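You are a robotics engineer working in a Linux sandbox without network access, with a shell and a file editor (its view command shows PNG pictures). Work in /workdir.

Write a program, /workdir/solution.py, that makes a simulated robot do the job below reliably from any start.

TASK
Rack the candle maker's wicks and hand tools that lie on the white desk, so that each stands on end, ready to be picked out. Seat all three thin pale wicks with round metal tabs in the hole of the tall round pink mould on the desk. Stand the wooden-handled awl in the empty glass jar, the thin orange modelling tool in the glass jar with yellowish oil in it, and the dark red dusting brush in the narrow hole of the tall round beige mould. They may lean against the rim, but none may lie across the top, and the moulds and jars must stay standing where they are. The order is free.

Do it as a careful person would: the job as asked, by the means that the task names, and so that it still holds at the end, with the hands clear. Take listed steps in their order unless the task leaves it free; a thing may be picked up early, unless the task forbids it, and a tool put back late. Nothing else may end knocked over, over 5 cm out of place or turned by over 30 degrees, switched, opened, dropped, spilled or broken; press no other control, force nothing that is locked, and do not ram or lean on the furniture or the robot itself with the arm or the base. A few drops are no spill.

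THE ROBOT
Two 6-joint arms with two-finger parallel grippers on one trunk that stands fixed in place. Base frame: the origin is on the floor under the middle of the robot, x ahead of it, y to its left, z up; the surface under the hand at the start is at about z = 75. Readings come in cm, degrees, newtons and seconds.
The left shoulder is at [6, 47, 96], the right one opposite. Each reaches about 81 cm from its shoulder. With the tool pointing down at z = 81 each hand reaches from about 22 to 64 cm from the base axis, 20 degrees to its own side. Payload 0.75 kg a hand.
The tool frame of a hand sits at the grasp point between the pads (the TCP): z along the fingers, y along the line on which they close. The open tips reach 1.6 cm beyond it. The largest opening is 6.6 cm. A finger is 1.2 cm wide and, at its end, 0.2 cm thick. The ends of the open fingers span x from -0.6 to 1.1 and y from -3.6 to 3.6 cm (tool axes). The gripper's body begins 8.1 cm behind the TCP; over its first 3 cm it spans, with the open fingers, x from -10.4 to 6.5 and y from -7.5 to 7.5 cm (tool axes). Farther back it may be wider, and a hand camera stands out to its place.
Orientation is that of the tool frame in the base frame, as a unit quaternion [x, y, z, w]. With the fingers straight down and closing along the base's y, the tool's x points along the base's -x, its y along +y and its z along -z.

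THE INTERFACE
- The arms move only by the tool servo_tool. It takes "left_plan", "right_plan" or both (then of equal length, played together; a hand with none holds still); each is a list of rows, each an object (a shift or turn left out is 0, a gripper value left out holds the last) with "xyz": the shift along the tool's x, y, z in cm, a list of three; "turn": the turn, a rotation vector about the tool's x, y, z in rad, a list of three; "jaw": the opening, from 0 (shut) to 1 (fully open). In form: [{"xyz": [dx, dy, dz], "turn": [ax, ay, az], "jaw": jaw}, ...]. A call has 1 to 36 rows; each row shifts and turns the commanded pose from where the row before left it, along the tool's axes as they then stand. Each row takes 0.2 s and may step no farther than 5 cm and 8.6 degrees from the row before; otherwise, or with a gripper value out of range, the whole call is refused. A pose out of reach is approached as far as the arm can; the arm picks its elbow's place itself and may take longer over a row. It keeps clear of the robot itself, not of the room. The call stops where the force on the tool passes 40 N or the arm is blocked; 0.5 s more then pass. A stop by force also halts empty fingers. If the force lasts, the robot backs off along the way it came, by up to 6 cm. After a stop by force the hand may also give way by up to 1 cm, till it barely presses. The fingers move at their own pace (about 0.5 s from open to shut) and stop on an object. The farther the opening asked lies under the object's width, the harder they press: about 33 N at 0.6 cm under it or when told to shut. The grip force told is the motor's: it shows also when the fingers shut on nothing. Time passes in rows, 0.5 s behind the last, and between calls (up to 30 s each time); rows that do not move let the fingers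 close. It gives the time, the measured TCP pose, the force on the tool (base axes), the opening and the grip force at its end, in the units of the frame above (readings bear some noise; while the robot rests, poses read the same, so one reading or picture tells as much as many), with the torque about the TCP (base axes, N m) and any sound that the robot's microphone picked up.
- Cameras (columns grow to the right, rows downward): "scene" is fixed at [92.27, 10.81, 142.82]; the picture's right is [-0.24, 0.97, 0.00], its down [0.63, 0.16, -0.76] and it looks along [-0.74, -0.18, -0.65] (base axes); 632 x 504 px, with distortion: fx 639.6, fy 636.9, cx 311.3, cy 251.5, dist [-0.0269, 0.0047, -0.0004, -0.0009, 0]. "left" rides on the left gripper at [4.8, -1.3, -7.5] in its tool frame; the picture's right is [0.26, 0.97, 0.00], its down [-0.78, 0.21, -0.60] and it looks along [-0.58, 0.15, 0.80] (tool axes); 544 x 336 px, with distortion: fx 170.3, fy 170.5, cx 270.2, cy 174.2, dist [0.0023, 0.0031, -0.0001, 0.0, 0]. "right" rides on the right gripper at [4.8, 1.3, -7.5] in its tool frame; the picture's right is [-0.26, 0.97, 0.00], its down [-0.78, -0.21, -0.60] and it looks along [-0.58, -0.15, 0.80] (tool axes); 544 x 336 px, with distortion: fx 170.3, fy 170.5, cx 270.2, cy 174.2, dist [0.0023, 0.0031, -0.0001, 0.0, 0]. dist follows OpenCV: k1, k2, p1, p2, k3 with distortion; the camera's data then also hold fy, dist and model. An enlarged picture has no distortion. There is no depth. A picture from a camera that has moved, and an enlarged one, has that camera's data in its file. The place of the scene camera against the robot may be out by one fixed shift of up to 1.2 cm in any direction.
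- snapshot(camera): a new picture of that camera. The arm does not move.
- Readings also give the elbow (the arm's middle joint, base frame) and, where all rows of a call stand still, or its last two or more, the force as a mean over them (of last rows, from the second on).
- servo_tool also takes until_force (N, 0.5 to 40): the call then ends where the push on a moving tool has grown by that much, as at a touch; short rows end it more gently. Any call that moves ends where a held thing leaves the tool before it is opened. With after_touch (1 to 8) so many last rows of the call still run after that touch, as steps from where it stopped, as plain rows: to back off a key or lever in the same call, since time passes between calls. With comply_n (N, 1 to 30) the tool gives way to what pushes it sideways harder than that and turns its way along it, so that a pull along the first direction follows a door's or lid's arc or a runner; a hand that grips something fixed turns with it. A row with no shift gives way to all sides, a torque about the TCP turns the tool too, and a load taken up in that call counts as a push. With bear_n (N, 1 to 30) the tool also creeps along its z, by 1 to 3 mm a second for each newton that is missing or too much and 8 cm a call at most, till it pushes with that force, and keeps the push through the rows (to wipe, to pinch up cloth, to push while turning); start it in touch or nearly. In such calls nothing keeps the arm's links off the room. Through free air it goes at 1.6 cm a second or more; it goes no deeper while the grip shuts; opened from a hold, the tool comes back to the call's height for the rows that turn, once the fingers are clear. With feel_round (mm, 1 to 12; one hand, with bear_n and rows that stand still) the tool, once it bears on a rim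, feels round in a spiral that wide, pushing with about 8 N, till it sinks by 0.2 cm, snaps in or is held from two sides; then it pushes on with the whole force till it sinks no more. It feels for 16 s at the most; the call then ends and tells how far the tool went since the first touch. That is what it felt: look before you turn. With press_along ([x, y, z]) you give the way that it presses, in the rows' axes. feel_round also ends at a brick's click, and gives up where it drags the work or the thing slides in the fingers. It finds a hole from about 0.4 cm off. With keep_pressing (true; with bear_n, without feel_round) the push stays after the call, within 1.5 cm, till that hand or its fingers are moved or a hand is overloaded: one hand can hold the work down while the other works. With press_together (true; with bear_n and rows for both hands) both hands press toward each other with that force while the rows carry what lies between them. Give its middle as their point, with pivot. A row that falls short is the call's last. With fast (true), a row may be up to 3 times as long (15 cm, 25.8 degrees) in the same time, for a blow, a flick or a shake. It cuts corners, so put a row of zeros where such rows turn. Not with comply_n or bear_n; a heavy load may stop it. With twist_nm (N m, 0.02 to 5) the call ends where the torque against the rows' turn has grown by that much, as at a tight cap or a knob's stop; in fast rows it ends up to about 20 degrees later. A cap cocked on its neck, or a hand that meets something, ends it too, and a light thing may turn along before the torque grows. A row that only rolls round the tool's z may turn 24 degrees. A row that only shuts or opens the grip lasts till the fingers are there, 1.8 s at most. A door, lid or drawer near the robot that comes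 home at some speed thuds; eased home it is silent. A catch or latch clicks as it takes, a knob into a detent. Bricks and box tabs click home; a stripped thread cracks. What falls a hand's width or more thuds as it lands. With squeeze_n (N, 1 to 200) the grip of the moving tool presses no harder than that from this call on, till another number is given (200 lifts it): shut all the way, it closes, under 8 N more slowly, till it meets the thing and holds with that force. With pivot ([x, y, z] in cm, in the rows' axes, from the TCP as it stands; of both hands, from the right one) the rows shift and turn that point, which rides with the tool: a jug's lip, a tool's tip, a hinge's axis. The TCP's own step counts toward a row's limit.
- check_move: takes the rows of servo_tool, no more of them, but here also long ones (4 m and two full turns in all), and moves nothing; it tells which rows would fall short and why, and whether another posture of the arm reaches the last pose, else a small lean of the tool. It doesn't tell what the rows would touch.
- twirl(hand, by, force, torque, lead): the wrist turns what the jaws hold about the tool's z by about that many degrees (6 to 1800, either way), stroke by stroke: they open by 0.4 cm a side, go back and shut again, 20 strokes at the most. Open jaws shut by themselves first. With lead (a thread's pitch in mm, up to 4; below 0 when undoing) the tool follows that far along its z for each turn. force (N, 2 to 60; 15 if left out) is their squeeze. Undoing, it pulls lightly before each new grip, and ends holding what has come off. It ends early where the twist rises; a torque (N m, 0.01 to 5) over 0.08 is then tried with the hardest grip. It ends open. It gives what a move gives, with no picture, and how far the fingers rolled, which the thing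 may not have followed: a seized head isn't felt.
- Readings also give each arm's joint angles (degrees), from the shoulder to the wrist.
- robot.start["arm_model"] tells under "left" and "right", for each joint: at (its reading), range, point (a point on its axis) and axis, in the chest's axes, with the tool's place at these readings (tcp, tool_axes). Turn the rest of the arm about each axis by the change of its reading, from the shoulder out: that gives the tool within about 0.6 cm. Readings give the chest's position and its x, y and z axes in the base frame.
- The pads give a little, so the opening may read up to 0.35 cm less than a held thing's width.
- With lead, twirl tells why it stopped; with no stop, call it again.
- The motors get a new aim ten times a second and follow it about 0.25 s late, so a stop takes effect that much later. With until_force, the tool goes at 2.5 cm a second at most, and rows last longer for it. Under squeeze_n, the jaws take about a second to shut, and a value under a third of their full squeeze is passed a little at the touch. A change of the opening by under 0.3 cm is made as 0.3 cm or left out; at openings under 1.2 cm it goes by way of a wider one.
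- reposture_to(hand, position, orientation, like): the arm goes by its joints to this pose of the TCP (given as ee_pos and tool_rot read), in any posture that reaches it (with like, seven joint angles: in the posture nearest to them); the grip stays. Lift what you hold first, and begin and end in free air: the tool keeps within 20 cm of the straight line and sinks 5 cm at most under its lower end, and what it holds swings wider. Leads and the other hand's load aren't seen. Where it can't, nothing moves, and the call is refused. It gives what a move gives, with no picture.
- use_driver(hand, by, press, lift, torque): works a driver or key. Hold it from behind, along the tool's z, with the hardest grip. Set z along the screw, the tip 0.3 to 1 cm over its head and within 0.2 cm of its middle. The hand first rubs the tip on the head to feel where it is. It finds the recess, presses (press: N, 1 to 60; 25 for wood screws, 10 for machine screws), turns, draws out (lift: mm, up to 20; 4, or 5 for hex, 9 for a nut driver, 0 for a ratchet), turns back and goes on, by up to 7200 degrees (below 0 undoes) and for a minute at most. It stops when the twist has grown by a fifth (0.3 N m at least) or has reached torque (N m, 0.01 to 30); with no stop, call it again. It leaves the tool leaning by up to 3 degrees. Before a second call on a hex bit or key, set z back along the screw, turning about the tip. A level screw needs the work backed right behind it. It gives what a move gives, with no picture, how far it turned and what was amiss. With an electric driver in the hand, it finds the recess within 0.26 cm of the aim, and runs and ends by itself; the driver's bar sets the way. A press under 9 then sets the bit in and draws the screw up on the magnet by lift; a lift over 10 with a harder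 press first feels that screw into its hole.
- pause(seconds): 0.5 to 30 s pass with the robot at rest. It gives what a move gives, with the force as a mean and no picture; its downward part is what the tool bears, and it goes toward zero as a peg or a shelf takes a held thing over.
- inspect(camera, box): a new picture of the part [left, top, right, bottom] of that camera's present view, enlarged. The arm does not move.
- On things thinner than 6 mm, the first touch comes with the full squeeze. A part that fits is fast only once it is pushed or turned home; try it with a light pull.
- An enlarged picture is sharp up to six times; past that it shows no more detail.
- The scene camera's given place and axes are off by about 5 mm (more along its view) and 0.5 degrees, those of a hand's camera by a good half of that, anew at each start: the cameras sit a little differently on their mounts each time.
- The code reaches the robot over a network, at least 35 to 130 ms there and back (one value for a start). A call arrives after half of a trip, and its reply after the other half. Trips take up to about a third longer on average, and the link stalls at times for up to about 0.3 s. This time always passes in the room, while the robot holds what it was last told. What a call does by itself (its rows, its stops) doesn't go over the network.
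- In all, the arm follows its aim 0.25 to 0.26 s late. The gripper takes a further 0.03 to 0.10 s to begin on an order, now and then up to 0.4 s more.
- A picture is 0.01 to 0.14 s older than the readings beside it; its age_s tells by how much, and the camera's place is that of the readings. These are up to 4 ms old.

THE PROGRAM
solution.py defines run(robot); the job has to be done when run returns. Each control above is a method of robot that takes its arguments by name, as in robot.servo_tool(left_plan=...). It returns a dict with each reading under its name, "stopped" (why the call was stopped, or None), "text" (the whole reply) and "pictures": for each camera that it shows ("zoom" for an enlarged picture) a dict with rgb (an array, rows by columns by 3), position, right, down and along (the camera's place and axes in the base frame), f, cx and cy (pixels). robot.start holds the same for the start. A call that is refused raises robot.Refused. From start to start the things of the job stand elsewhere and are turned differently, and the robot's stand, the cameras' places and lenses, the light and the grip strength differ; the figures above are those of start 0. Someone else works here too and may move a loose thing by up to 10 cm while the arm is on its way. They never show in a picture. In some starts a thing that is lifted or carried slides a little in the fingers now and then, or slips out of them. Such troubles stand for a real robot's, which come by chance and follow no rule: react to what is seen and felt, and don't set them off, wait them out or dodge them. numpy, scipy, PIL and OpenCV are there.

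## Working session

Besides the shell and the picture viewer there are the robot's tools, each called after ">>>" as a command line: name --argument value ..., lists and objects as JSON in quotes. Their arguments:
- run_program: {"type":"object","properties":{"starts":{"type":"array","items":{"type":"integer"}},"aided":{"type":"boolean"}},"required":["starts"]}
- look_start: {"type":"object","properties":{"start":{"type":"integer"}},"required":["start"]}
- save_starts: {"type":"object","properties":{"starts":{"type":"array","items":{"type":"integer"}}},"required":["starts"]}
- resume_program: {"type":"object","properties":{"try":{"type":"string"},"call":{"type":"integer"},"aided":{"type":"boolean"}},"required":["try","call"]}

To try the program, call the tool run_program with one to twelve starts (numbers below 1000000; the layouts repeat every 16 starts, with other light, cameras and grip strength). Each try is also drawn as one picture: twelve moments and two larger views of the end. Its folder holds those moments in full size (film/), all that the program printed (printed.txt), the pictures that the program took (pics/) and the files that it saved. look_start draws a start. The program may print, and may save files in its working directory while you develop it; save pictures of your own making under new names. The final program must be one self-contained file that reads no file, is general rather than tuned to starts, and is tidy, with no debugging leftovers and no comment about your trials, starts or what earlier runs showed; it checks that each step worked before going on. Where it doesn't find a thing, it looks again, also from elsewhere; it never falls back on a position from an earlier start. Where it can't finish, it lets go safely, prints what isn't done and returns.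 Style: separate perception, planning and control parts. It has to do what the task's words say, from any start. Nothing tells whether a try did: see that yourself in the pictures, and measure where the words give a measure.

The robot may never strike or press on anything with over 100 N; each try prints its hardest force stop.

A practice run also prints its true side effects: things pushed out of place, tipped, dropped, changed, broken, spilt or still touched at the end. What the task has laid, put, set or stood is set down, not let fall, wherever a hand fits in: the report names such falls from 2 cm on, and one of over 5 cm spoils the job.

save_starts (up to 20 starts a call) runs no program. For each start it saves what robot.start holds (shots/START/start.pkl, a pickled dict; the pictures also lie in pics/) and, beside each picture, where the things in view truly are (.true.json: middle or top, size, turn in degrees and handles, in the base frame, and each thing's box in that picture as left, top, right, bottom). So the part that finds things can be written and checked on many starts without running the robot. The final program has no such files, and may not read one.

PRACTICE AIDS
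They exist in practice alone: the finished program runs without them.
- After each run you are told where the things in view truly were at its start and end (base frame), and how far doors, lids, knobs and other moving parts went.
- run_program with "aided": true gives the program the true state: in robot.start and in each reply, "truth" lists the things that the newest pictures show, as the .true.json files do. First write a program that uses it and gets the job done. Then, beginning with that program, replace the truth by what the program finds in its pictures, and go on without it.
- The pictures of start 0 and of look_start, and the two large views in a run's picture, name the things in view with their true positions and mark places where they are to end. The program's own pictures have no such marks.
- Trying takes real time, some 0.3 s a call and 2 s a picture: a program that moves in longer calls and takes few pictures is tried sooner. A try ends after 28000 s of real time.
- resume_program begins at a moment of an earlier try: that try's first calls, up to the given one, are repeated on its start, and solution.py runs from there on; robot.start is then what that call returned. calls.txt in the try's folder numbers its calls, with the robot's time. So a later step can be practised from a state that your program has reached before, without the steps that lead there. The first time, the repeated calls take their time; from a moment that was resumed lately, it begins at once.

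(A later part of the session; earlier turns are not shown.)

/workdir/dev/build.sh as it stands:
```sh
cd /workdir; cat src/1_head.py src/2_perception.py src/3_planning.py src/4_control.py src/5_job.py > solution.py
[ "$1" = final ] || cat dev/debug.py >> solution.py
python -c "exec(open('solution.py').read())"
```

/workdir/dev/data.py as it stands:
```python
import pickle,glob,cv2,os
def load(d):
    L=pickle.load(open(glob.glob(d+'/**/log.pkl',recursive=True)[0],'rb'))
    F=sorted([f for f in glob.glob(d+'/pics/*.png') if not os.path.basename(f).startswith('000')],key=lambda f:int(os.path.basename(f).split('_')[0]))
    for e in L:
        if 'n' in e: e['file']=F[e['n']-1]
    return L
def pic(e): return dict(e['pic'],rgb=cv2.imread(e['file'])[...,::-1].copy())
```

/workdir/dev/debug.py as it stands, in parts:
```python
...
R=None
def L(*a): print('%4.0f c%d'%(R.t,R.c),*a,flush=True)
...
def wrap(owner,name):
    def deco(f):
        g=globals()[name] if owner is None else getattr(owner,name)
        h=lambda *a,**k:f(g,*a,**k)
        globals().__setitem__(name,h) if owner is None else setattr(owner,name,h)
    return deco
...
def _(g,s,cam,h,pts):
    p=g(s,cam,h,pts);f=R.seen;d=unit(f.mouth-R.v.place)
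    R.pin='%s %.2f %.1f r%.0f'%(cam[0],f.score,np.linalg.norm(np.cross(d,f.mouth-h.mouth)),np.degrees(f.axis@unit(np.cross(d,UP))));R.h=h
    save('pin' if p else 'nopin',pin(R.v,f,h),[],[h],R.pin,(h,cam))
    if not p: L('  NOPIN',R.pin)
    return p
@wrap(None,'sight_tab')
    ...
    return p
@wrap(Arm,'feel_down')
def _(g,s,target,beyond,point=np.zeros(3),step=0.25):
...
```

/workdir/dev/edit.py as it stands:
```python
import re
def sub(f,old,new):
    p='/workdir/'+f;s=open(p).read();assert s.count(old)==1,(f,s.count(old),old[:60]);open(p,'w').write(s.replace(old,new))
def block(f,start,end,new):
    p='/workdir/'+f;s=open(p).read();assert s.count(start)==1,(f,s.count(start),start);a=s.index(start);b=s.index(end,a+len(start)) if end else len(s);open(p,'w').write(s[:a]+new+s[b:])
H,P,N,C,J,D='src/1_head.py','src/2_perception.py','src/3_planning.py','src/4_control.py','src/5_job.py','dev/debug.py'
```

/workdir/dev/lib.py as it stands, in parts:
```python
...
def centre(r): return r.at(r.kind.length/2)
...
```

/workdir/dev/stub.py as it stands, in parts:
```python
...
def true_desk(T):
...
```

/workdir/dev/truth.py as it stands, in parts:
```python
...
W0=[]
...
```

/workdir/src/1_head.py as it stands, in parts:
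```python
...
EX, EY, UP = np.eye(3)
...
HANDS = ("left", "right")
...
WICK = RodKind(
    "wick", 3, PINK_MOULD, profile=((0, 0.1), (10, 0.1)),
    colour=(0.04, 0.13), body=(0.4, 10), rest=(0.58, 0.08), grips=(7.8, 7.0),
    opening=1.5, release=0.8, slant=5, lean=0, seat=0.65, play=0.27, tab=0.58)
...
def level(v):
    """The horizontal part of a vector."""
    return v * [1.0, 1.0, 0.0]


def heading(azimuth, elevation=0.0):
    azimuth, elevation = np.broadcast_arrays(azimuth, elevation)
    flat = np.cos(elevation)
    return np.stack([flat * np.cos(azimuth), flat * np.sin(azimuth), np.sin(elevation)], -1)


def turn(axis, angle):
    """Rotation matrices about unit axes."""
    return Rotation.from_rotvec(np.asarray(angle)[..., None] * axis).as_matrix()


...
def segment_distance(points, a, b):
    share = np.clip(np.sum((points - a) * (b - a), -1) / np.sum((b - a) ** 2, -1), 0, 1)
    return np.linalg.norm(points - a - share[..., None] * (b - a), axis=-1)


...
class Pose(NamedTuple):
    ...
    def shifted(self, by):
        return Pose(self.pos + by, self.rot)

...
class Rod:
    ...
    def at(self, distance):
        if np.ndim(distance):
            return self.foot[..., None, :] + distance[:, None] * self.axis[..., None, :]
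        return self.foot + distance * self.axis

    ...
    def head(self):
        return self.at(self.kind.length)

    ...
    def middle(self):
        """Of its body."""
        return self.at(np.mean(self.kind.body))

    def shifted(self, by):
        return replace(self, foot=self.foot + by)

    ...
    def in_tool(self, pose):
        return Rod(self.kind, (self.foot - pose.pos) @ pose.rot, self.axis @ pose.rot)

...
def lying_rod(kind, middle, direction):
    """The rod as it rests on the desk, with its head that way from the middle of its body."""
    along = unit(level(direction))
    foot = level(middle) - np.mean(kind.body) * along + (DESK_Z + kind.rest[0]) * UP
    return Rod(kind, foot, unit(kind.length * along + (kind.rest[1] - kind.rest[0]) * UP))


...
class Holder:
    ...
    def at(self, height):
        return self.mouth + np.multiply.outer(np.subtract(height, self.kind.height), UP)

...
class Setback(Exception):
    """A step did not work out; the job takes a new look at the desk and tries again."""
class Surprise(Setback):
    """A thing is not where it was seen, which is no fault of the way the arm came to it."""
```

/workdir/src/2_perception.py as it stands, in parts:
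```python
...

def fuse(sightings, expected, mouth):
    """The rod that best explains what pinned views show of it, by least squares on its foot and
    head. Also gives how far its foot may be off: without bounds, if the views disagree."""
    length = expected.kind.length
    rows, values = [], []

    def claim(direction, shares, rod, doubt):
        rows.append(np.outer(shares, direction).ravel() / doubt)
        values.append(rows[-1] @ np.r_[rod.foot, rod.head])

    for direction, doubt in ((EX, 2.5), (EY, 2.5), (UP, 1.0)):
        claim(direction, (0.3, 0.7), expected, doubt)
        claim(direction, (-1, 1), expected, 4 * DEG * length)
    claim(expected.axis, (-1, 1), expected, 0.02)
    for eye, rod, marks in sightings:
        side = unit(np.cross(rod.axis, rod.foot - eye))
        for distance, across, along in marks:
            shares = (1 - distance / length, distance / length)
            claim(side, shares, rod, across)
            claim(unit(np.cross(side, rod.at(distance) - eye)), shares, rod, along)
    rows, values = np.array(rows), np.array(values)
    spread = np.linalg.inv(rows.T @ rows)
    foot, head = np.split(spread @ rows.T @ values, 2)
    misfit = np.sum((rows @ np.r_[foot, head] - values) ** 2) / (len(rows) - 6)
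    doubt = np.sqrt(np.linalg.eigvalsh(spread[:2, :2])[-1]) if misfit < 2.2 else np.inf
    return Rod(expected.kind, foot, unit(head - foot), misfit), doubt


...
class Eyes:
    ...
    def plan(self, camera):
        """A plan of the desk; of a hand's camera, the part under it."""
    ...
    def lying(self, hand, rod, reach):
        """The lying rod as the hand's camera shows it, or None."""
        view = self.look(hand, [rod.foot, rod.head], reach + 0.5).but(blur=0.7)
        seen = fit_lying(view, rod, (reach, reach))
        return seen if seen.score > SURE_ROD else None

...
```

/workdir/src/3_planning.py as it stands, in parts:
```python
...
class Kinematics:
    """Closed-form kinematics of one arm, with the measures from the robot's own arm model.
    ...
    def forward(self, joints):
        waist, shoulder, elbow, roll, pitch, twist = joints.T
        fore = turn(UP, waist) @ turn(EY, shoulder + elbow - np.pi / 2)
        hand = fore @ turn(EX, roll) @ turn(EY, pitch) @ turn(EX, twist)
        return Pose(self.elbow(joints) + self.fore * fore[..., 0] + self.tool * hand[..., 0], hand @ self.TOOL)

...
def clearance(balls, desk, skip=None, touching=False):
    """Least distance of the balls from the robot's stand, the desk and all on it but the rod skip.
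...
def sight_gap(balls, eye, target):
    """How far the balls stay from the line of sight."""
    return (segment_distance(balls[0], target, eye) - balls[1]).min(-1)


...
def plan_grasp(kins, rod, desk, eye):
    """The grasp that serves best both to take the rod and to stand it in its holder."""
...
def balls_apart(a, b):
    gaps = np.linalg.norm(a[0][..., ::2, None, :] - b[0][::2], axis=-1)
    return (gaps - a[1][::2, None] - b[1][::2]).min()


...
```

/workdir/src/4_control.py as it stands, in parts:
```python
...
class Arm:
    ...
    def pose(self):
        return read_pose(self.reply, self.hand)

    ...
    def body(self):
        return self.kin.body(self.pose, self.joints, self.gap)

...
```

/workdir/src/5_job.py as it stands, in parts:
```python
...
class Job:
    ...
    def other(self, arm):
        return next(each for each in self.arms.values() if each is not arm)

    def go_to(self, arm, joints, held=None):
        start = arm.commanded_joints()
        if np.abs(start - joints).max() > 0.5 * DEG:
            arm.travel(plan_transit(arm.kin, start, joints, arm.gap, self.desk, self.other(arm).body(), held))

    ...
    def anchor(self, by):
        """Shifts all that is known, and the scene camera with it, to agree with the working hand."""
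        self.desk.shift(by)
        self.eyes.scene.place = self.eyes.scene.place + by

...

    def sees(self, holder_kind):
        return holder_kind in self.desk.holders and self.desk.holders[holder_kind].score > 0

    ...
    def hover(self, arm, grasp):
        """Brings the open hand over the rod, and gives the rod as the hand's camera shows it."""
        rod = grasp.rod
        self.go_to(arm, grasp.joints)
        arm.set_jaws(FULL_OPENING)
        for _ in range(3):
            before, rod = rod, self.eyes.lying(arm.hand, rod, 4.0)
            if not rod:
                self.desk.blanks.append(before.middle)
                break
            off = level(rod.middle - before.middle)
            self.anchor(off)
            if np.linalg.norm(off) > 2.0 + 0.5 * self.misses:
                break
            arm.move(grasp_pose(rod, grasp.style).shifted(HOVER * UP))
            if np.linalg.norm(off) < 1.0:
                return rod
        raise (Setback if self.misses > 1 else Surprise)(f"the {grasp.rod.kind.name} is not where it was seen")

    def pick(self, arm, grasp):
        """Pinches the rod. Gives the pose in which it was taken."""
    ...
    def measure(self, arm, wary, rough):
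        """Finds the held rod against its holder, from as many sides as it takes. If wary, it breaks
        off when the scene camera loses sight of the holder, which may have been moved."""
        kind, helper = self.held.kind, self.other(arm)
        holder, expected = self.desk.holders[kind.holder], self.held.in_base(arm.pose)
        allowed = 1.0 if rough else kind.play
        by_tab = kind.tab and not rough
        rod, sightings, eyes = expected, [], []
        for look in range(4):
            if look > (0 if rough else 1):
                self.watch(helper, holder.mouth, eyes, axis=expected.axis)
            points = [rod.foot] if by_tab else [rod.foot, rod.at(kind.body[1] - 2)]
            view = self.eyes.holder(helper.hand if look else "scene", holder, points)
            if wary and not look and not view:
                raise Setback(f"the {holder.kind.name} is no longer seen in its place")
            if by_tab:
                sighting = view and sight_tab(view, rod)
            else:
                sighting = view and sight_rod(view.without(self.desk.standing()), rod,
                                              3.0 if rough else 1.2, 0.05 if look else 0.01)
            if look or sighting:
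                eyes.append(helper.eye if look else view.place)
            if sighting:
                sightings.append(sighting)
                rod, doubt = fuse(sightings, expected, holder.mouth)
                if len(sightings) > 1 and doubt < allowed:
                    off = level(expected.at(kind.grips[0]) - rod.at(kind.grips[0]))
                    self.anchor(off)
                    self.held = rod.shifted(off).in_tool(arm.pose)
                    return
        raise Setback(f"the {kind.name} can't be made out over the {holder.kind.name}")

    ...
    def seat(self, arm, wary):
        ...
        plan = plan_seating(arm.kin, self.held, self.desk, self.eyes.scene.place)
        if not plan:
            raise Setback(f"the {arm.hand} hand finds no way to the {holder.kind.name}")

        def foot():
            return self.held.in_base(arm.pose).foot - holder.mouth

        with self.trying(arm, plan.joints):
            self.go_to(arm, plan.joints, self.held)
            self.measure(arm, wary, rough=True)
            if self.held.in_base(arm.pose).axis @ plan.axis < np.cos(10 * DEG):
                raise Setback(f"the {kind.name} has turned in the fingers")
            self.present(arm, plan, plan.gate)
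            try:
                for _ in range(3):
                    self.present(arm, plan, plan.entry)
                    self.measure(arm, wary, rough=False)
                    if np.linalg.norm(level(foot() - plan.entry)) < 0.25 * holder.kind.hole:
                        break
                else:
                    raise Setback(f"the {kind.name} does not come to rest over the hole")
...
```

```bash
cd /workdir && for s in 23 26; do grep -B9 "Trying again: the wick can" runs/024_start$s/out.txt | cut -c1-150; done; grep -B5 -A8 "Trying again" runs/024_start28/out.txt | cut -c1-150;  grep -B2 -A4 "Trying again" runs/024_start31/out.txt | grep -v survey | cut -c1-110
```

```text
 190 c227   jaws 1.54 -> 0.07
 192 c228   seating 3.5 [ -58.   43.   92.   68.  108. -139.] [-0.56 -0.33 -3.9 ] away [-0.47 -0.82  0.33]
 199 c231     held 0.99 [ 0.28 -0.22 -0.28] pin s 0.97 0.0 r-0
 205 c238     held 1.05 [-0.08 -0.11 -0.18] pin r 0.96 1.9 r0
 205 c239   measured rough [-2.17 -1.67  2.67] doubt 0.38 mis 0.1 tilt 1.1 ERR [-0.26  0.26 -0.23] true tilt 3 anchor [ 0.2 -0.2]
 211 c245     tab 0.93 [-0.01 -0.03 -0.01] pin s 0.90 0.1 r-0
 211 c249     tab 0.87 [0.   0.06 0.12] pin r 0.95 2.0 r0
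 223 c257   NOPIN r 0.19 4.1 r2
 230 c264   NOPIN r 0.19 2.7 r-0
Trying again: the wick can't be made out over the pink mould
  12 c23   close 0.81 [ 0.09 -0.02] -0.3
  17 c29   close 0.67 [ 0.19 -0.05] -0.3
  23 c36   feel True [-0.14  0.18  0.07]
  25 c37   jaws 1.48 -> 0.09
  27 c38   seating 0.1 [ -7.  34. 112.  59. -69. -28.] [ 0.65  0.   -3.9 ] away [-0.47  0.82  0.33]
  31 c41     held 0.95 [-0.66 -0.02  0.53] pin s 0.95 0.0 r-0
  36 c48     held 0.58 [0.87 0.31 2.83] pin r 0.95 0.6 r1
  44 c55     held 0.61 [-0.56 -0.07 -1.4 ] pin r 0.99 0.5 r2
  57 c63     held 1.00 [-0.26 -0.14 -0.98] pin r 0.88 1.6 r3
Trying again: the wick can't be made out over the pink mould
  78 c110   jaws 1.52 -> 0.09
  80 c111   seating 2.8 [ -62.   44.   95.   78.  103. -140.] [-0.32  0.56 -3.9 ] away [-0.67 -0.67  0.33]
  88 c114     held 0.85 [0.85 0.96 0.1 ] pin s 0.99 0.0 r0
  93 c121     held 1.01 [0.24 0.62 0.14] pin r 0.94 0.9 r1
  93 c122   measured rough [-0.93  2.16  3.42] doubt 0.40 mis 1.0 tilt 10.0 ERR [-0.07  0.18 -0.16] true tilt 11 anchor [-0.3  0.3]
Trying again: the wick has turned in the fingers
 101 c137 survey scene p 0.99 [43.5 21.4] b 0.94 [ 43.5 -16.4] j 0.95 [52.9 17.3] e 0.90 [49.1 -3.4] | a 1.08 [36. 18.] b 1.07 [ 37. -25.] m 1.04 [31.
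 101 c137   seating 3.0 [ -6.  34. 107. -79.  90. 141.] [-0.65  0.   -3.9 ] away [0.23 0.91 0.33]
 108 c140     held 0.87 [-0.58  0.04  0.07] pin s 0.99 0.0 r0
 114 c147     held 0.70 [ 0.    0.25 -0.27] pin r 0.99 1.1 r5
 114 c148   measured rough [-3.32  1.01  2.9 ] doubt 0.19 mis 0.1 tilt 1.4 ERR [-0.28 -0.   -0.01] true tilt 1 anchor [0.5 0.2]
 120 c154     tab 0.96 [0. 0. 0.] pin s 0.97 0.0 r-0
 120 c158     tab 0.94 [-0.02  0.03 -0.  ] pin r 1.01 1.7 r4
 120 c159   measured fine [-0.58 -0.01  0.69] doubt 0.12 mis 0.0 tilt 0.6 ERR [-0.08  0.04  0.09] true tilt 1 anchor [0.5 0.2]
  71 c91 RACK wick [39.35 13.07 75.32] 2.9 left [7.8 1.  5.  0. ] [-42.  39.  74.  -4.  71. -40.]
  78 c96   close 0.55 [-2.31 -1.26] 1.0
Trying again: the wick is not where it was seen
  81 c110 RACK wick [37.06 11.78 75.32] 2.9 left [7.8 1.  5.  0. ] [-45.  37.  77.  -4.  69. -43.]
  88 c115   close 0.76 [-0.46  0.12] 1.0
  92 c121   close 0.60 [0.69 0.31] 0.5
--
 147 c192 RACK wick [28.68 28.9  75.32] 2.8 left [7.8 1.  0.  0. ] [-42.   1. 136.   0.  43. 136.]
 157 c197   close 0.71 [-2.63 -0.91] 2.0
Trying again: the wick is not where it was seen
 163 c210 RACK wick [26.08 28.   75.32] 2.8 left [7.8 1.  0.  0. ] [-48.  -1. 138.   0.  43. 131.]
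 173 c215   close 0.59 [0.75 0.26] 1.8
 178 c221   close 0.62 [0.54 0.4 ] 0.7
--
 265 c305 RACK modelling tool [46.96 -6.24 75.45] 2.8 right [10.2  1.  25.   0. ] [  54.   42.   73.  -26.   5
 275 c310   close 1.03 [-1.48 -2.49] -0.7
Trying again: the modelling tool is not where it was seen
 281 c324 RACK modelling tool [45.46 -8.74 75.45] 1.6 right [10.2  1.  25.   0. ] [  54.   36.   83.  -28.   5
 292 c329   close 1.02 [0.1  0.02] -0.3
 297 c335   close 1.03 [-0.01  0.32] 0.0
--
 423 c492 RACK brush [ 38.09 -31.26  75.53] 0.8 right [ 8.6  1.  18.   0. ] [ 11.  16. 116.  22.  53.  66.]
 430 c497   close 1.07 [-2.21 -2.6 ] 1.3
Trying again: the brush is not where it was seen
 433 c510 RACK brush [ 35.89 -33.88  75.53] 0.8 right [ 8.6  1.  18.   0. ] [  7.  12. 122.  22.  52.  62.]
 441 c515   close 1.07 [-0.09  0.18] 1.7
 445 c521   close 0.94 [0.21 0.19] 0.3
```

```bash
cd /workdir && cat > dev/t_moved.py <<'EOF'
from lib import *
import json
rng=np.random.default_rng(int(sys.argv[1]));N=int(sys.argv[2]);bad=[];C=[]
for n in range(N):
    i=n%16;s=pickle.load(open(f'/workdir/shots/{i}/start.pkl','rb'));T=json.load(open(f'/workdir/shots/{i}/pics/000_scene.true.json'))['things']
    W0.clear();d=true_desk(T)
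    if len(d.holders)<4: continue
    K=[Kinematics(s,h) for h in HANDS];eye=np.array(s['pictures']['scene']['position']);edge=min(r.middle[0] for r in d.lying if r.kind is WICK)-4 if any(r.kind is WICK for r in d.lying) else 23
    rod=d.lying[rng.integers(len(d.lying))];d.lying.remove(rod)
    while 1:
        r=lying_rod(rod.kind,rod.middle+rng.uniform(4,10)*heading(rng.uniform(0,7)),turn(UP,rng.uniform(-.5,.5)*float(sys.argv[3]))@rod.axis);P=r.at(np.linspace(0,r.kind.length,30))
        if centre(r)[0]>edge+2 and all(segment_distance(h.at(0),r.foot,r.head)>h.kind.radius+1 for h in d.holders.values()) and all(segment_distance(P,o.foot,o.head).min()>1.5 for o in d.lying): break
    d.lying.append(r);g=plan_grasp(K,r,d,eye);c=g.cost if g else 99
    if c>8:
        d.lying=[r];g2=plan_grasp(K,r,d,eye);c2=g2.cost if g2 else 99
        print(i,r.kind.name[:5],r.foot[:2].round(),r.head[:2].round(),'near %.1f'%min(segment_distance(h.at(0),r.foot,r.head)-h.kind.radius for h in d.holders.values()),'%.0f %.0f'%(c,c2),g2 and g2.style,flush=True);c=min(c,c2)
    C.append(c)
print(len(C),np.percentile(C,[50,75,90]),sum(c==99 for c in C))
EOF
cd dev; export OMP_NUM_THREADS=1 OPENBLAS_NUM_THREADS=1; (time python t_moved.py 1 128 1 > ../tmp/m1.txt &  python t_moved.py 2 96 6.3 > ../tmp/m2.txt; wait); cat ../tmp/m1.txt ../tmp/m2.txt
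```

```text
8 model [ 33. -21.] [42. -6.] near 4.4 10 10 [ 10.2  -1.   32.  -16. ]
5 wick [30. 34.] [21. 36.] near 19.6 14 14 [  7.   1. -10.  -5.]
7 wick [37. 12.] [46.  8.] near 1.5 27 27 [  7.   1. -10. -16.]
10 wick [39. 15.] [48. 11.] near 1.1 10 10 [  7.   1. -10.   5.]
4 wick [41. 16.] [51. 15.] near 1.3 99 99 None
128 [1.26 2.13 4.2 ] 1
0 wick [33. 18.] [39. 25.] near 1.3 29 29 [  7.   1. -10. -16.]
11 model [44. 10.] [61.  7.] near 1.3 99 99 None
11 wick [47. 20.] [55. 14.] near 1.2 99 99 None
96 [1.04 1.61 2.51] 2
real	0m34.412s
user	0m33.748s
sys	0m0.447s
```

```bash
cd /workdir && cat > tmp/e.py <<'EOF'
exec(open('/workdir/dev/edit.py').read())
block(J,"            if sighting:\n                sightings.append(sighting)","        raise Setback(f\"the {kind.name} can't be made out",'''            if not sighting:
                continue
            for others in [sightings] + [[each] for each in sightings]:     # a wrong one may be left out
                fused, doubt = fuse([*others, sighting], expected)
                if others and doubt < (1.0 if rough else kind.play):
                    off = level(expected.at(kind.grips[0]) - fused.at(kind.grips[0]))
                    self.anchor(off)
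                    self.held = fused.shifted(off).in_tool(arm.pose)
                    return
                rod = fused if np.isfinite(doubt) else rod
            sightings.append(sighting)
''')
sub(J,"        allowed = 1.0 if rough else kind.play\n","")
sub(P,"def fuse(sightings, expected, mouth):","def fuse(sightings, expected):")
sub(J,'''    def sees(self, holder_kind):''','''    def check_neighbours(self, arm):
        """Makes sure that the holders round the hand haven't been moved, as far as the scene camera sees them."""
        eye = self.eyes.scene.place
        for holder in self.desk.holders.values():
            near = holder.score and np.linalg.norm(level(holder.mouth - arm.pose.pos)) < 22
            if (near and all(sight_gap(each.body(), eye, holder.at(3)) > 6 for each in self.arms.values())
                    and not self.eyes.holder("scene", holder, [holder.mouth])):
                raise Surprise(f"the {holder.kind.name} is not where it was seen")

    def sees(self, holder_kind):''')
sub(J,'''            if np.linalg.norm(off) < 1.0:
                return rod
''','''            if np.linalg.norm(off) < 1.0:
                if self.misses < 2:
                    self.check_neighbours(arm)
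                return rod
''')
sub(J,'''        kind, helper = self.held.kind, self.other(arm)
''','''        kind, helper = self.held.kind, self.other(arm)
        if not arm.holding:
            raise Surprise(f"the {kind.name} has left the fingers")
''')
sub(J,'''            self.go_to(arm, plan.joints, self.held)
            self.measure(arm, wary, rough=True)
''','''            self.go_to(arm, plan.joints, self.held)
            if wary:
                self.check_neighbours(arm)
            self.measure(arm, wary, rough=True)
''')
sub(J,'''raise Setback(f"the {kind.name} has turned in the fingers")''','''raise Surprise(f"the {kind.name} has turned in the fingers")''')
sub(D,"@wrap(Arm,'feel_down')",'''@wrap(None,'plan_transit')
def _(g,kin,start,goal,opening,desk,other,held=None):
    J=g(kin,start,goal,opening,desk,other,held);P=kin.forward(J);b=kin.body(P,J,opening);room=clearance(b,desk);ap=balls_apart(b,other);hr=9
    if held:
        stem=held.at(np.linspace(0,held.kind.length,8));hr=clearance((P.pos[:,None]+stem@np.swapaxes(P.rot,1,2),np.full(8,0.6)),desk).min()
    if room.min()<0.5 or ap<2 or hr<0.8: L('  TIGHT',kin.hand,'%.1f %.1f %.1f apart %.1f held %.1f'%(room[0],room.min(),room[-1],ap,hr))
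    return J
@wrap(Arm,'feel_down')''')
sub(D,"    if not p: L('  NOPIN',R.pin)","    if not p: L('  NOPIN',R.pin)\n    elif len(pts)==1 and pts[0] is h.mouth: L('    nb',h.kind.name,R.pin)")
EOF
python tmp/e.py; sh dev/build.sh
```

```text
(no output)
```

>>> run_program --starts '[100,101,102,105,107,109,112,113,114,115,119,124]'

```text
start 100: the program ran to its end; ended at 438 s after 568 calls; force stops 0; side effects: none; picture: runs/029_start100/film.png
truly, at the start (base frame, cm): tabbed wick middle [27.0, 20.0, 75.3], turned -90.0 degrees; tall pink tulip mould middle [46.2, 22.1, 78.0], turned -108.0 degrees; tabbed wick middle [37.0, 12.0, 75.4], turned -90.0 degrees; tabbed wick middle [27.0, 28.0, 75.3], turned -90.0 degrees; wooden awl middle [34.8, -1.1, 75.7], turned -46.0 degrees; empty candle jar middle [52.9, 1.8, 78.4], turned -91.0 degrees; orange modelling tool middle [24.3, -22.5, 75.5], turned -98.0 degrees; empty candle jar middle [48.0, 11.1, 78.4], turned 66.0 degrees; dusting brush middle [32.0, -42.9, 75.6], turned -76.0 degrees; tall rosebud mould middle [43.1, -12.7, 78.0], turned -71.0 degrees; warming plate middle [68.8, 26.3, 80.4], turned -88.0 degrees
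truly, at the end (base frame, cm): tabbed wick middle [45.4, 21.6, 82.0], turned 89.0 degrees; tall pink tulip mould middle [46.2, 22.1, 78.0], turned -108.0 degrees; tabbed wick middle [45.0, 23.5, 82.0], turned -159.0 degrees; tabbed wick middle [46.8, 21.7, 82.0], turned 114.0 degrees; wooden awl middle [54.1, 2.7, 81.2], turned -143.0 degrees; empty candle jar middle [52.9, 1.8, 78.4], turned -90.0 degrees; orange modelling tool middle [46.7, 13.5, 82.4], turned -64.0 degrees; empty candle jar middle [48.0, 11.1, 78.4], turned 66.0 degrees; dusting brush middle [46.3, -10.5, 84.8], turned 38.0 degrees; tall rosebud mould middle [43.1, -12.7, 78.0], turned -71.0 degrees; small weighing cup middle [16.5, 67.5, 77.3], turned -90.0 degrees
truly, parts that move: fan button slides from 0 (shut) to 2 (open) mm: -0 at the start, -0 to -0 on the way, -0 at the end; fan rotor turns from 0 (shut) to 360 (open) degrees: 0 at the start, 0 to 0 on the way, 0 at the end; dial turns from 0 (shut) to 355 (open) degrees: 0 at the start, 0 to 0 on the way, 0 at the end
All wicks and tools stand in their holders.

start 101: the program ran to its end; ended at 484 s after 595 calls; force stops 0; side effects: none; picture: runs/029_start101/film.png
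truly, at the start (base frame, cm): tabbed wick middle [27.0, 30.0, 75.3], turned -90.0 degrees; tall pink tulip mould middle [53.3, 32.2, 78.0], turned 34.0 degrees; tabbed wick middle [37.0, 22.0, 75.4], turned -90.0 degrees; tabbed wick middle [27.0, 38.0, 75.3], turned -90.0 degrees; wooden awl middle [31.3, 14.0, 75.7], turned 172.0 degrees; empty candle jar middle [48.2, 6.4, 78.4], turned 43.0 degrees; orange modelling tool middle [31.2, 3.7, 75.5], turned -162.0 degrees; empty candle jar middle [49.4, 20.5, 78.4], turned 178.0 degrees; dusting brush middle [32.3, -28.5, 75.6], turned -91.0 degrees; tall rosebud mould middle [51.0, -5.7, 78.0], turned 12.0 degrees; warming plate cord middle [59.9, -14.0, 75.7]; fan button middle [70.4, 14.1, 77.9], slid to -0.0 (shut 0.0, open 0.2)
truly, at the end (base frame, cm): tabbed wick middle [55.3, 32.4, 81.8], turned -50.0 degrees; tall pink tulip mould middle [53.3, 32.2, 78.0], turned 34.0 degrees; tabbed wick middle [51.8, 31.1, 81.6], turned 116.0 degrees; tabbed wick middle [54.9, 32.5, 81.9], turned 30.0 degrees; wooden awl middle [49.7, 6.8, 81.2], turned -178.0 degrees; empty candle jar middle [48.2, 6.4, 78.4], turned 43.0 degrees; orange modelling tool middle [52.1, 20.4, 82.4], turned 179.0 degrees; empty candle jar middle [49.4, 20.5, 78.4], turned 178.0 degrees; dusting brush middle [55.0, -5.8, 84.8], turned 0.0 degrees; tall rosebud mould middle [51.0, -5.7, 78.0], turned 12.0 degrees
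truly, parts that move: fan button slides from 0 (shut) to 2 (open) mm: -0 at the start, -0 to -0 on the way, -0 at the end; fan rotor turns from 0 (shut) to 360 (open) degrees: 0 at the start, 0 to 0 on the way, 0 at the end; dial turns from 0 (shut) to 355 (open) degrees: 0 at the start, 0 to 0 on the way, 0 at the end; wick case lid turns from 0 (shut) to 125 (open) degrees: -0 at the start, -0 to -0 on the way, -0 at the end
Trying again: the modelling tool is not where it was seen
All wicks and tools stand in their holders.

start 102: the program ran to its end; ended at 470 s after 555 calls; force stops 0; side effects: none; picture: runs/029_start102/film.png
truly, at the start (base frame, cm): tabbed wick middle [27.0, 25.0, 75.3], turned -90.0 degrees; tall pink tulip mould middle [52.5, 28.8, 78.0], turned -105.0 degrees; tabbed wick middle [37.0, 17.0, 75.4], turned -90.0 degrees; tabbed wick middle [27.0, 33.0, 75.3], turned -90.0 degrees; wooden awl middle [28.9, 4.5, 75.7], turned 0.0 degrees; empty candle jar middle [52.3, 2.5, 78.4], turned -44.0 degrees; orange modelling tool middle [37.5, -9.2, 75.5], turned -82.0 degrees; empty candle jar middle [53.3, 14.4, 78.4], turned -76.0 degrees; dusting brush middle [35.2, -34.1, 75.6], turned -129.0 degrees; tall rosebud mould middle [46.3, -10.0, 78.0], turned 129.0 degrees
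truly, at the end (base frame, cm): tabbed wick middle [51.8, 28.7, 82.0], turned -96.0 degrees; tall pink tulip mould middle [52.5, 28.8, 78.0], turned -104.0 degrees; tabbed wick middle [54.2, 28.3, 82.2], turned -136.0 degrees; tabbed wick middle [53.3, 30.5, 81.7], turned 74.0 degrees; wooden awl middle [53.4, 1.8, 81.2], turned 136.0 degrees; empty candle jar middle [52.2, 2.6, 78.4], turned -46.0 degrees; orange modelling tool middle [53.1, 17.1, 82.5], turned -89.0 degrees; empty candle jar middle [53.3, 14.4, 78.4], turned -76.0 degrees; dusting brush middle [48.2, -20.5, 84.8], turned -62.0 degrees; tall rosebud mould middle [46.2, -17.0, 78.0], turned 126.0 degrees
truly, parts that move: fan rotor turns from 0 (shut) to 360 (open) degrees: 0 at the start, 0 to 0 on the way, 0 at the end; fan button slides from 0 (shut) to 2 (open) mm: -0 at the start, -0 to -0 on the way, -0 at the end; dial turns from 0 (shut) to 355 (open) degrees: 0 at the start, 0 to 0 on the way, 0 at the end; wick case lid turns from 0 (shut) to 125 (open) degrees: -0 at the start, -0 to -0 on the way, -0 at the end; warming plate minus key slides from 0 (shut) to 2 (open) mm: -0 at the start, -0 to -0 on the way, -0 at the end
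Trying again: the beige mould is not where it was seen
All wicks and tools stand in their holders.

start 105: the program ran to its end; ended at 417 s after 530 calls; force stops 0; side effects: none; picture: runs/029_start105/film.png
truly, at the start (base frame, cm): tabbed wick middle [27.0, 20.0, 75.3], turned -90.0 degrees; tall pink tulip mould middle [40.6, 23.8, 78.0], turned -111.0 degrees; tabbed wick middle [37.0, 12.0, 75.4], turned -90.0 degrees; tabbed wick middle [27.0, 28.0, 75.3], turned -90.0 degrees; wooden awl middle [28.8, 5.8, 75.7], turned -171.0 degrees; empty candle jar middle [44.0, -1.0, 78.4], turned -90.0 degrees; orange modelling tool middle [30.5, -8.0, 75.5], turned -173.0 degrees; empty candle jar middle [51.5, 12.1, 78.4], turned 102.0 degrees; dusting brush middle [35.3, -36.3, 75.6], turned -32.0 degrees; tall rosebud mould middle [50.1, -19.4, 78.0], turned 167.0 degrees; warming plate middle [68.8, 26.3, 80.4], turned -88.0 degrees; warming plate cord middle [59.9, -24.0, 75.7]
truly, at the end (base frame, cm): tabbed wick middle [41.2, 23.4, 82.0], turned -33.0 degrees; tall pink tulip mould middle [40.6, 23.8, 78.0], turned -111.0 degrees; tabbed wick middle [39.9, 23.8, 82.0], turned 77.0 degrees; tabbed wick middle [41.0, 24.6, 82.0], turned -43.0 degrees; wooden awl middle [44.9, 0.3, 81.2], turned -108.0 degrees; empty candle jar middle [44.0, -1.0, 78.4], turned -90.0 degrees; orange modelling tool middle [52.8, 14.3, 82.4], turned 55.0 degrees; empty candle jar middle [51.4, 12.0, 78.4], turned 102.0 degrees; dusting brush middle [46.1, -19.1, 84.8], turned -179.0 degrees; tall rosebud mould middle [50.1, -19.3, 78.0], turned 169.0 degrees
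truly, parts that move: fan rotor turns from 0 (shut) to 360 (open) degrees: 0 at the start, 0 to 0 on the way, 0 at the end; fan button slides from 0 (shut) to 2 (open) mm: -0 at the start, -0 to -0 on the way, -0 at the end; dial turns from 0 (shut) to 355 (open) degrees: 0 at the start, 0 to 0 on the way, 0 at the end; wick case lid turns from 0 (shut) to 125 (open) degrees: -0 at the start, -0 to -0 on the way, -0 at the end
All wicks and tools stand in their holders.

start 107: the program ran to its end; ended at 413 s after 541 calls; force stops 0; side effects: none; picture: runs/029_start107/film.png
truly, at the start (base frame, cm): tabbed wick middle [32.0, 25.0, 75.3], turned -90.0 degrees; tall pink tulip mould middle [54.6, 25.6, 78.0], turned 164.0 degrees; tabbed wick middle [42.0, 17.0, 75.4], turned -90.0 degrees; tabbed wick middle [32.0, 33.0, 75.3], turned -90.0 degrees; wooden awl middle [30.2, -4.2, 75.7], turned -105.0 degrees; empty candle jar middle [47.3, -6.6, 78.4], turned -13.0 degrees; orange modelling tool middle [49.6, 4.0, 75.5], turned 6.0 degrees; empty candle jar middle [50.0, 13.0, 78.4], turned -90.0 degrees; dusting brush middle [39.9, -18.9, 75.6], turned 9.0 degrees; tall rosebud mould middle [55.2, -18.8, 78.0], turned -132.0 degrees; warming plate cord middle [64.9, -19.0, 75.7]
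truly, at the end (base frame, cm): tabbed wick middle [53.7, 27.1, 82.0], turned 124.0 degrees; tall pink tulip mould middle [54.6, 25.6, 78.0], turned 164.0 degrees; tabbed wick middle [54.1, 25.2, 82.0], turned -51.0 degrees; tabbed wick middle [55.3, 25.9, 82.0], turned 99.0 degrees; wooden awl middle [46.3, -5.3, 81.2], turned -73.0 degrees; empty candle jar middle [47.3, -6.6, 78.4], turned -13.0 degrees; orange modelling tool middle [50.5, 10.3, 82.4], turned 108.0 degrees; empty candle jar middle [50.0, 13.0, 78.4], turned -90.0 degrees; dusting brush middle [58.4, -21.5, 84.8], turned -40.0 degrees; tall rosebud mould middle [55.2, -18.8, 78.0], turned -132.0 degrees
truly, parts that move: fan rotor turns from 0 (shut) to 360 (open) degrees: 0 at the start, 0 to 0 on the way, 0 at the end; fan button slides from 0 (shut) to 2 (open) mm: -0 at the start, -0 to -0 on the way, -0 at the end; dial turns from 0 (shut) to 355 (open) degrees: 0 at the start, 0 to 0 on the way, 0 at the end; wick case lid turns from 0 (shut) to 125 (open) degrees: -0 at the start, -0 to -0 on the way, -0 at the end
All wicks and tools stand in their holders.

start 109: the program ran to its end; ended at 421 s after 553 calls; force stops 0; side effects: none; picture: runs/029_start109/film.png
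truly, at the start (base frame, cm): tabbed wick middle [27.0, 20.0, 75.3], turned -90.0 degrees; tall pink tulip mould middle [41.9, 22.3, 78.0], turned 168.0 degrees; tabbed wick middle [37.0, 12.0, 75.4], turned -90.0 degrees; tabbed wick middle [27.0, 28.0, 75.3], turned -90.0 degrees; wooden awl middle [28.8, 4.8, 75.7], turned 39.0 degrees; empty candle jar middle [51.4, -1.3, 78.4], turned 7.0 degrees; orange modelling tool middle [33.1, -11.1, 75.5], turned -73.0 degrees; empty candle jar middle [53.2, 9.5, 78.4], turned 85.0 degrees; dusting brush middle [44.6, -28.2, 75.6], turned 38.0 degrees; tall rosebud mould middle [47.6, -16.9, 78.0], turned -92.0 degrees
truly, at the end (base frame, cm): tabbed wick middle [42.5, 21.9, 82.0], turned 35.0 degrees; tall pink tulip mould middle [41.9, 22.3, 78.0], turned 168.0 degrees; tabbed wick middle [41.2, 22.3, 82.0], turned -177.0 degrees; tabbed wick middle [42.4, 24.1, 82.0], turned 50.0 degrees; wooden awl middle [52.5, -0.3, 81.2], turned -128.0 degrees; empty candle jar middle [51.4, -1.3, 78.4], turned 7.0 degrees; orange modelling tool middle [55.5, 11.0, 82.4], turned -146.0 degrees; empty candle jar middle [53.2, 9.5, 78.4], turned 85.0 degrees; dusting brush middle [43.7, -17.6, 84.8], turned -173.0 degrees; tall rosebud mould middle [47.6, -16.9, 78.0], turned -92.0 degrees; small weighing cup middle [16.5, 67.5, 77.3], turned -90.0 degrees
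truly, parts that move: fan button slides from 0 (shut) to 2 (open) mm: -0 at the start, -0 to -0 on the way, -0 at the end; fan rotor turns from 0 (shut) to 360 (open) degrees: 0 at the start, 0 to 0 on the way, 0 at the end; wick case lid turns from 0 (shut) to 125 (open) degrees: -0 at the start, -0 to -0 on the way, -0 at the end; dial turns from 0 (shut) to 355 (open) degrees: 0 at the start, 0 to 0 on the way, 0 at the end
All wicks and tools stand in their holders.

start 112: the program ran to its end; ended at 441 s after 526 calls; force stops 0; side effects: none; picture: runs/029_start112/film.png
truly, at the start (base frame, cm): tabbed wick middle [27.0, 20.0, 75.3], turned -90.0 degrees; tall pink tulip mould middle [41.8, 21.4, 78.0], turned -148.0 degrees; tabbed wick middle [37.0, 12.0, 75.4], turned -90.0 degrees; tabbed wick middle [27.0, 28.0, 75.3], turned -90.0 degrees; wooden awl middle [24.3, 5.0, 75.7], turned -96.0 degrees; empty candle jar middle [50.3, -5.6, 78.4], turned -169.0 degrees; orange modelling tool middle [34.2, -11.8, 75.5], turned -89.0 degrees; empty candle jar middle [49.4, 7.4, 78.4], turned -178.0 degrees; dusting brush middle [24.8, -21.8, 75.6], turned -86.0 degrees; tall rosebud mould middle [46.7, -23.8, 78.0], turned 87.0 degrees; warming plate cord middle [59.9, -24.0, 75.7]; warming plate middle [68.8, 26.3, 80.4], turned -88.0 degrees
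truly, at the end (base frame, cm): tabbed wick middle [42.5, 20.9, 82.0], turned 100.0 degrees; tall pink tulip mould middle [41.8, 21.4, 78.0], turned -148.0 degrees; tabbed wick middle [41.2, 20.5, 82.0], turned 18.0 degrees; tabbed wick middle [39.9, 21.2, 81.8], turned 81.0 degrees; wooden awl middle [49.7, -7.0, 81.2], turned 64.0 degrees; empty candle jar middle [50.3, -5.6, 78.4], turned -169.0 degrees; orange modelling tool middle [51.5, 5.8, 82.4], turned 151.0 degrees; empty candle jar middle [49.3, 7.3, 78.4], turned -178.0 degrees; dusting brush middle [51.2, -24.1, 84.7], turned -3.0 degrees; tall rosebud mould middle [46.7, -23.8, 78.0], turned 87.0 degrees
truly, parts that move: fan button slides from 0 (shut) to 2 (open) mm: -0 at the start, -0 to -0 on the way, -0 at the end; fan rotor turns from 0 (shut) to 360 (open) degrees: 0 at the start, 0 to 0 on the way, 0 at the end; dial turns from 0 (shut) to 355 (open) degrees: 0 at the start, 0 to 0 on the way, 0 at the end; wick case lid turns from 0 (shut) to 125 (open) degrees: -0 at the start, -0 to -0 on the way, -0 at the end
All wicks and tools stand in their holders.

start 113: the program ran to its end; ended at 465 s after 573 calls; force stops 0; side effects: none; picture: runs/029_start113/film.png
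truly, at the start (base frame, cm): tabbed wick middle [27.0, 20.0, 75.3], turned -90.0 degrees; tall pink tulip mould middle [41.9, 21.0, 78.0], turned 91.0 degrees; tabbed wick middle [37.0, 12.0, 75.4], turned -90.0 degrees; tabbed wick middle [27.0, 28.0, 75.3], turned -90.0 degrees; wooden awl middle [31.7, 2.8, 75.7], turned -167.0 degrees; empty candle jar middle [47.0, 4.4, 78.4], turned 73.0 degrees; orange modelling tool middle [28.0, -10.8, 75.5], turned -57.0 degrees; empty candle jar middle [54.5, 15.9, 78.4], turned -12.0 degrees; dusting brush middle [29.8, -34.4, 75.6], turned -67.0 degrees; tall rosebud mould middle [40.1, -15.8, 78.0], turned -93.0 degrees; warming plate cord middle [59.9, -24.0, 75.7]
truly, at the end (base frame, cm): tabbed wick middle [42.4, 20.6, 82.0], turned 4.0 degrees; tall pink tulip mould middle [41.9, 21.0, 78.0], turned 91.0 degrees; tabbed wick middle [42.3, 22.1, 82.0], turned 145.0 degrees; tabbed wick middle [41.2, 21.1, 82.0], turned 79.0 degrees; wooden awl middle [48.5, 4.4, 81.2], turned -179.0 degrees; empty candle jar middle [47.0, 4.4, 78.4], turned 73.0 degrees; orange modelling tool middle [57.2, 16.3, 82.4], turned -171.0 degrees; empty candle jar middle [54.5, 15.9, 78.4], turned -12.0 degrees; dusting brush middle [43.7, -14.2, 84.8], turned 22.0 degrees; tall rosebud mould middle [40.1, -15.8, 78.0], turned -93.0 degrees; small weighing cup middle [16.5, 67.5, 77.3], turned -90.0 degrees
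truly, parts that move: fan button slides from 0 (shut) to 2 (open) mm: -0 at the start, -0 to -0 on the way, -0 at the end; fan rotor turns from 0 (shut) to 360 (open) degrees: 0 at the start, 0 to 0 on the way, 0 at the end; dial turns from 0 (shut) to 355 (open) degrees: 0 at the start, 0 to 0 on the way, 0 at the end
Trying again: the wick is not where it was seen
All wicks and tools stand in their holders.

start 114: the program ran to its end; ended at 840 s after 1317 calls; force stops 0; side effects: none; picture: runs/029_start114/film.png
truly, at the start (base frame, cm): tabbed wick middle [27.0, 20.0, 75.3], turned -90.0 degrees; tall pink tulip mould middle [52.3, 21.1, 78.0], turned 78.0 degrees; tabbed wick middle [37.0, 12.0, 75.4], turned -90.0 degrees; tabbed wick middle [27.0, 28.0, 75.3], turned -90.0 degrees; wooden awl middle [32.1, 3.8, 75.7], turned 134.0 degrees; empty candle jar middle [44.0, -1.0, 78.4], turned -90.0 degrees; orange modelling tool middle [44.2, -7.6, 75.5], turned -6.0 degrees; empty candle jar middle [54.2, 8.1, 78.4], turned -179.0 degrees; dusting brush middle [36.0, -34.2, 75.6], turned -111.0 degrees; tall rosebud mould middle [44.9, -20.0, 78.0], turned 107.0 degrees; warming plate cord middle [59.9, -24.0, 75.7]; warming plate middle [68.8, 26.3, 80.4], turned -88.0 degrees
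truly, at the end (base frame, cm): tabbed wick middle [50.5, 21.6, 81.5], turned 89.0 degrees; tall pink tulip mould middle [52.3, 21.1, 78.0], turned 78.0 degrees; tabbed wick middle [51.0, 19.7, 81.6], turned 141.0 degrees; tabbed wick middle [50.8, 21.7, 81.5], turned 118.0 degrees; wooden awl middle [45.1, -0.9, 81.2], turned -142.0 degrees; empty candle jar middle [43.7, -1.6, 78.4], turned -92.0 degrees; orange modelling tool middle [51.5, 7.9, 82.5], turned 1.0 degrees; empty candle jar middle [54.2, 8.1, 78.4], turned -179.0 degrees; dusting brush middle [41.0, -19.8, 84.9], turned 174.0 degrees; tall rosebud mould middle [44.9, -20.0, 78.0], turned 107.0 degrees; small weighing cup middle [16.5, 67.5, 77.3], turned -90.0 degrees
truly, parts that move: fan button slides from 0 (shut) to 2 (open) mm: -0 at the start, -0 to -0 on the way, -0 at the end; fan rotor turns from 0 (shut) to 360 (open) degrees: 0 at the start, 0 to 0 on the way, 0 at the end; dial turns from 0 (shut) to 355 (open) degrees: 0 at the start, 0 to 0 on the way, 0 at the end; warming plate minus key slides from 0 (shut) to 2 (open) mm: -0 at the start, -0 to -0 on the way, -0 at the end; warming plate plus key slides from 0 (shut) to 2 (open) mm: -0 at the start, -0 to -0 on the way, -0 at the end; red warming plate switch turns from -10 (shut) to 10 (open) degrees: -10 at the start, -10 to -10 on the way, -10 at the end; wick case lid turns from 0 (shut) to 125 (open) degrees: -0 at the start, -0 to -0 on the way, -0 at the end; sprung tweezer leaf turns from 0 (shut) to 6 (open) degrees: -0 at the start, -0 to -0 on the way, -0 at the end
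Trying again: the wick is not where it was seen
Not done: 1 wick not seen standing in the pink mould.

start 115: the program ran to its end; ended at 435 s after 532 calls; force stops 0; side effects: none; picture: runs/029_start115/film.png
truly, at the start (base frame, cm): tabbed wick middle [32.0, 20.0, 75.3], turned -90.0 degrees; tall pink tulip mould middle [49.6, 23.8, 78.0], turned 20.0 degrees; tabbed wick middle [42.0, 12.0, 75.4], turned -90.0 degrees; tabbed wick middle [32.0, 28.0, 75.3], turned -90.0 degrees; wooden awl middle [34.4, 4.5, 75.7], turned -176.0 degrees; empty candle jar middle [49.0, -1.0, 78.4], turned -90.0 degrees; orange modelling tool middle [36.4, -10.3, 75.5], turned -91.0 degrees; empty candle jar middle [57.8, 3.8, 78.4], turned -157.0 degrees; dusting brush middle [43.0, -32.0, 75.6], turned -145.0 degrees; tall rosebud mould middle [44.9, -12.8, 78.0], turned 7.0 degrees
truly, at the end (base frame, cm): tabbed wick middle [49.6, 25.6, 82.0], turned 65.0 degrees; tall pink tulip mould middle [49.6, 23.8, 78.0], turned 20.0 degrees; tabbed wick middle [50.2, 23.2, 82.0], turned -118.0 degrees; tabbed wick middle [48.3, 23.0, 82.0], turned 128.0 degrees; wooden awl middle [50.4, -1.3, 81.2], turned 168.0 degrees; empty candle jar middle [48.9, -1.0, 78.4], turned -89.0 degrees; orange modelling tool middle [58.2, 6.5, 82.5], turned -96.0 degrees; empty candle jar middle [57.8, 3.8, 78.4], turned -157.0 degrees; dusting brush middle [48.9, -12.2, 84.8], turned 8.0 degrees; tall rosebud mould middle [44.9, -12.8, 78.0], turned 7.0 degrees; small weighing cup middle [21.5, 67.5, 77.3], turned -90.0 degrees
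truly, parts that move: fan button slides from 0 (shut) to 2 (open) mm: -0 at the start, -0 to -0 on the way, -0 at the end; fan rotor turns from 0 (shut) to 360 (open) degrees: 0 at the start, 0 to 0 on the way, 0 at the end; dial turns from 0 (shut) to 355 (open) degrees: 0 at the start, 0 to 0 on the way, 0 at the end
All wicks and tools stand in their holders.

start 119: the program ran to its end; ended at 572 s after 647 calls; force stops 1, the hardest at 43 N; side effects: none; picture: runs/029_start119/film.png
truly, at the start (base frame, cm): tabbed wick middle [27.0, 25.0, 75.3], turned -90.0 degrees; tall pink tulip mould middle [42.8, 28.1, 78.0], turned -115.0 degrees; tabbed wick middle [37.0, 17.0, 75.4], turned -90.0 degrees; tabbed wick middle [27.0, 33.0, 75.3], turned -90.0 degrees; wooden awl middle [24.6, -6.9, 75.7], turned -93.0 degrees; empty candle jar middle [44.0, 4.0, 78.4], turned -90.0 degrees; orange modelling tool middle [36.3, -10.9, 75.5], turned -85.0 degrees; empty candle jar middle [51.2, 13.6, 78.4], turned -160.0 degrees; dusting brush middle [41.4, -32.5, 75.6], turned -86.0 degrees; tall rosebud mould middle [47.6, -9.2, 78.0], turned -177.0 degrees; warming plate middle [68.8, 31.3, 80.4], turned -88.0 degrees
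truly, at the end (base frame, cm): tabbed wick middle [43.4, 29.8, 82.0], turned 109.0 degrees; tall pink tulip mould middle [42.8, 28.1, 78.0], turned -115.0 degrees; tabbed wick middle [42.5, 29.9, 81.9], turned 148.0 degrees; tabbed wick middle [43.3, 27.6, 82.0], turned -83.0 degrees; wooden awl middle [45.1, 5.7, 81.9], turned -126.0 degrees; empty candle jar middle [44.0, 4.0, 78.4], turned -90.0 degrees; orange modelling tool middle [53.4, 15.1, 82.4], turned -143.0 degrees; empty candle jar middle [51.2, 13.6, 78.4], turned -160.0 degrees; dusting brush middle [43.8, -10.0, 84.8], turned -170.0 degrees; tall rosebud mould middle [47.6, -9.2, 78.0], turned -177.0 degrees
truly, parts that move: fan rotor turns from 0 (shut) to 360 (open) degrees: 0 at the start, 0 to 0 on the way, 0 at the end; fan button slides from 0 (shut) to 2 (open) mm: -0 at the start, -0 to -0 on the way, -0 at the end; dial turns from 0 (shut) to 355 (open) degrees: 0 at the start, 0 to 0 on the way, 0 at the end; top drawer unit drawer slides from 0 (shut) to 535 (open) mm: 0 at the start, 0 to 0 on the way, 0 at the end; middle drawer unit drawer slides from 0 (shut) to 535 (open) mm: 0 at the start, 0 to 0 on the way, 0 at the end; wick case lid turns from 0 (shut) to 125 (open) degrees: -0 at the start, -0 to -0 on the way, -0 at the end
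Trying again: stopped in row 1 (left hand): the force on the tool passed its limit at 43 N (the readings are fTrying again: the wick can't be made out over the pink mould
Trying again: the right arm can't go that way
All wicks and tools stand in their holders.

start 124: the program ran to its end; ended at 427 s after 539 calls; force stops 0; side effects: none; picture: runs/029_start124/film.png
truly, at the start (base frame, cm): tabbed wick middle [27.0, 20.0, 75.3], turned -90.0 degrees; tall pink tulip mould middle [43.8, 21.1, 78.0], turned 163.0 degrees; tabbed wick middle [37.0, 12.0, 75.4], turned -90.0 degrees; tabbed wick middle [27.0, 28.0, 75.3], turned -90.0 degrees; wooden awl middle [35.7, 20.9, 75.7], turned 99.0 degrees; empty candle jar middle [49.4, -3.7, 78.4], turned 95.0 degrees; orange modelling tool middle [31.0, -3.8, 75.5], turned -147.0 degrees; empty candle jar middle [53.2, 16.9, 78.4], turned -174.0 degrees; dusting brush middle [39.5, -25.5, 75.6], turned 1.0 degrees; tall rosebud mould middle [43.7, -16.6, 78.0], turned 86.0 degrees
truly, at the end (base frame, cm): tabbed wick middle [42.0, 20.7, 82.0], turned 124.0 degrees; tall pink tulip mould middle [43.8, 21.1, 78.0], turned 163.0 degrees; tabbed wick middle [44.0, 20.8, 82.0], turned 160.0 degrees; tabbed wick middle [45.1, 21.7, 82.0], turned 147.0 degrees; wooden awl middle [48.6, -2.4, 81.2], turned -59.0 degrees; empty candle jar middle [49.4, -3.7, 78.4], turned 95.0 degrees; orange modelling tool middle [53.4, 19.6, 82.4], turned -93.0 degrees; empty candle jar middle [53.2, 16.9, 78.4], turned -174.0 degrees; dusting brush middle [42.4, -20.3, 84.8], turned -107.0 degrees; tall rosebud mould middle [43.7, -16.6, 78.0], turned 86.0 degrees; warming plate cord middle [59.9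, -24.0, 75.7]
truly, parts that move: fan rotor turns from 0 (shut) to 360 (open) degrees: 0 at the start, 0 to 0 on the way, 0 at the end; fan button slides from 0 (shut) to 2 (open) mm: -0 at the start, -0 to -0 on the way, -0 at the end; dial turns from 0 (shut) to 355 (open) degrees: 0 at the start, 0 to 0 on the way, 0 at the end; wick case lid turns from 0 (shut) to 125 (open) degrees: -0 at the start, -0 to -0 on the way, -0 at the end
All wicks and tools stand in their holders.
```

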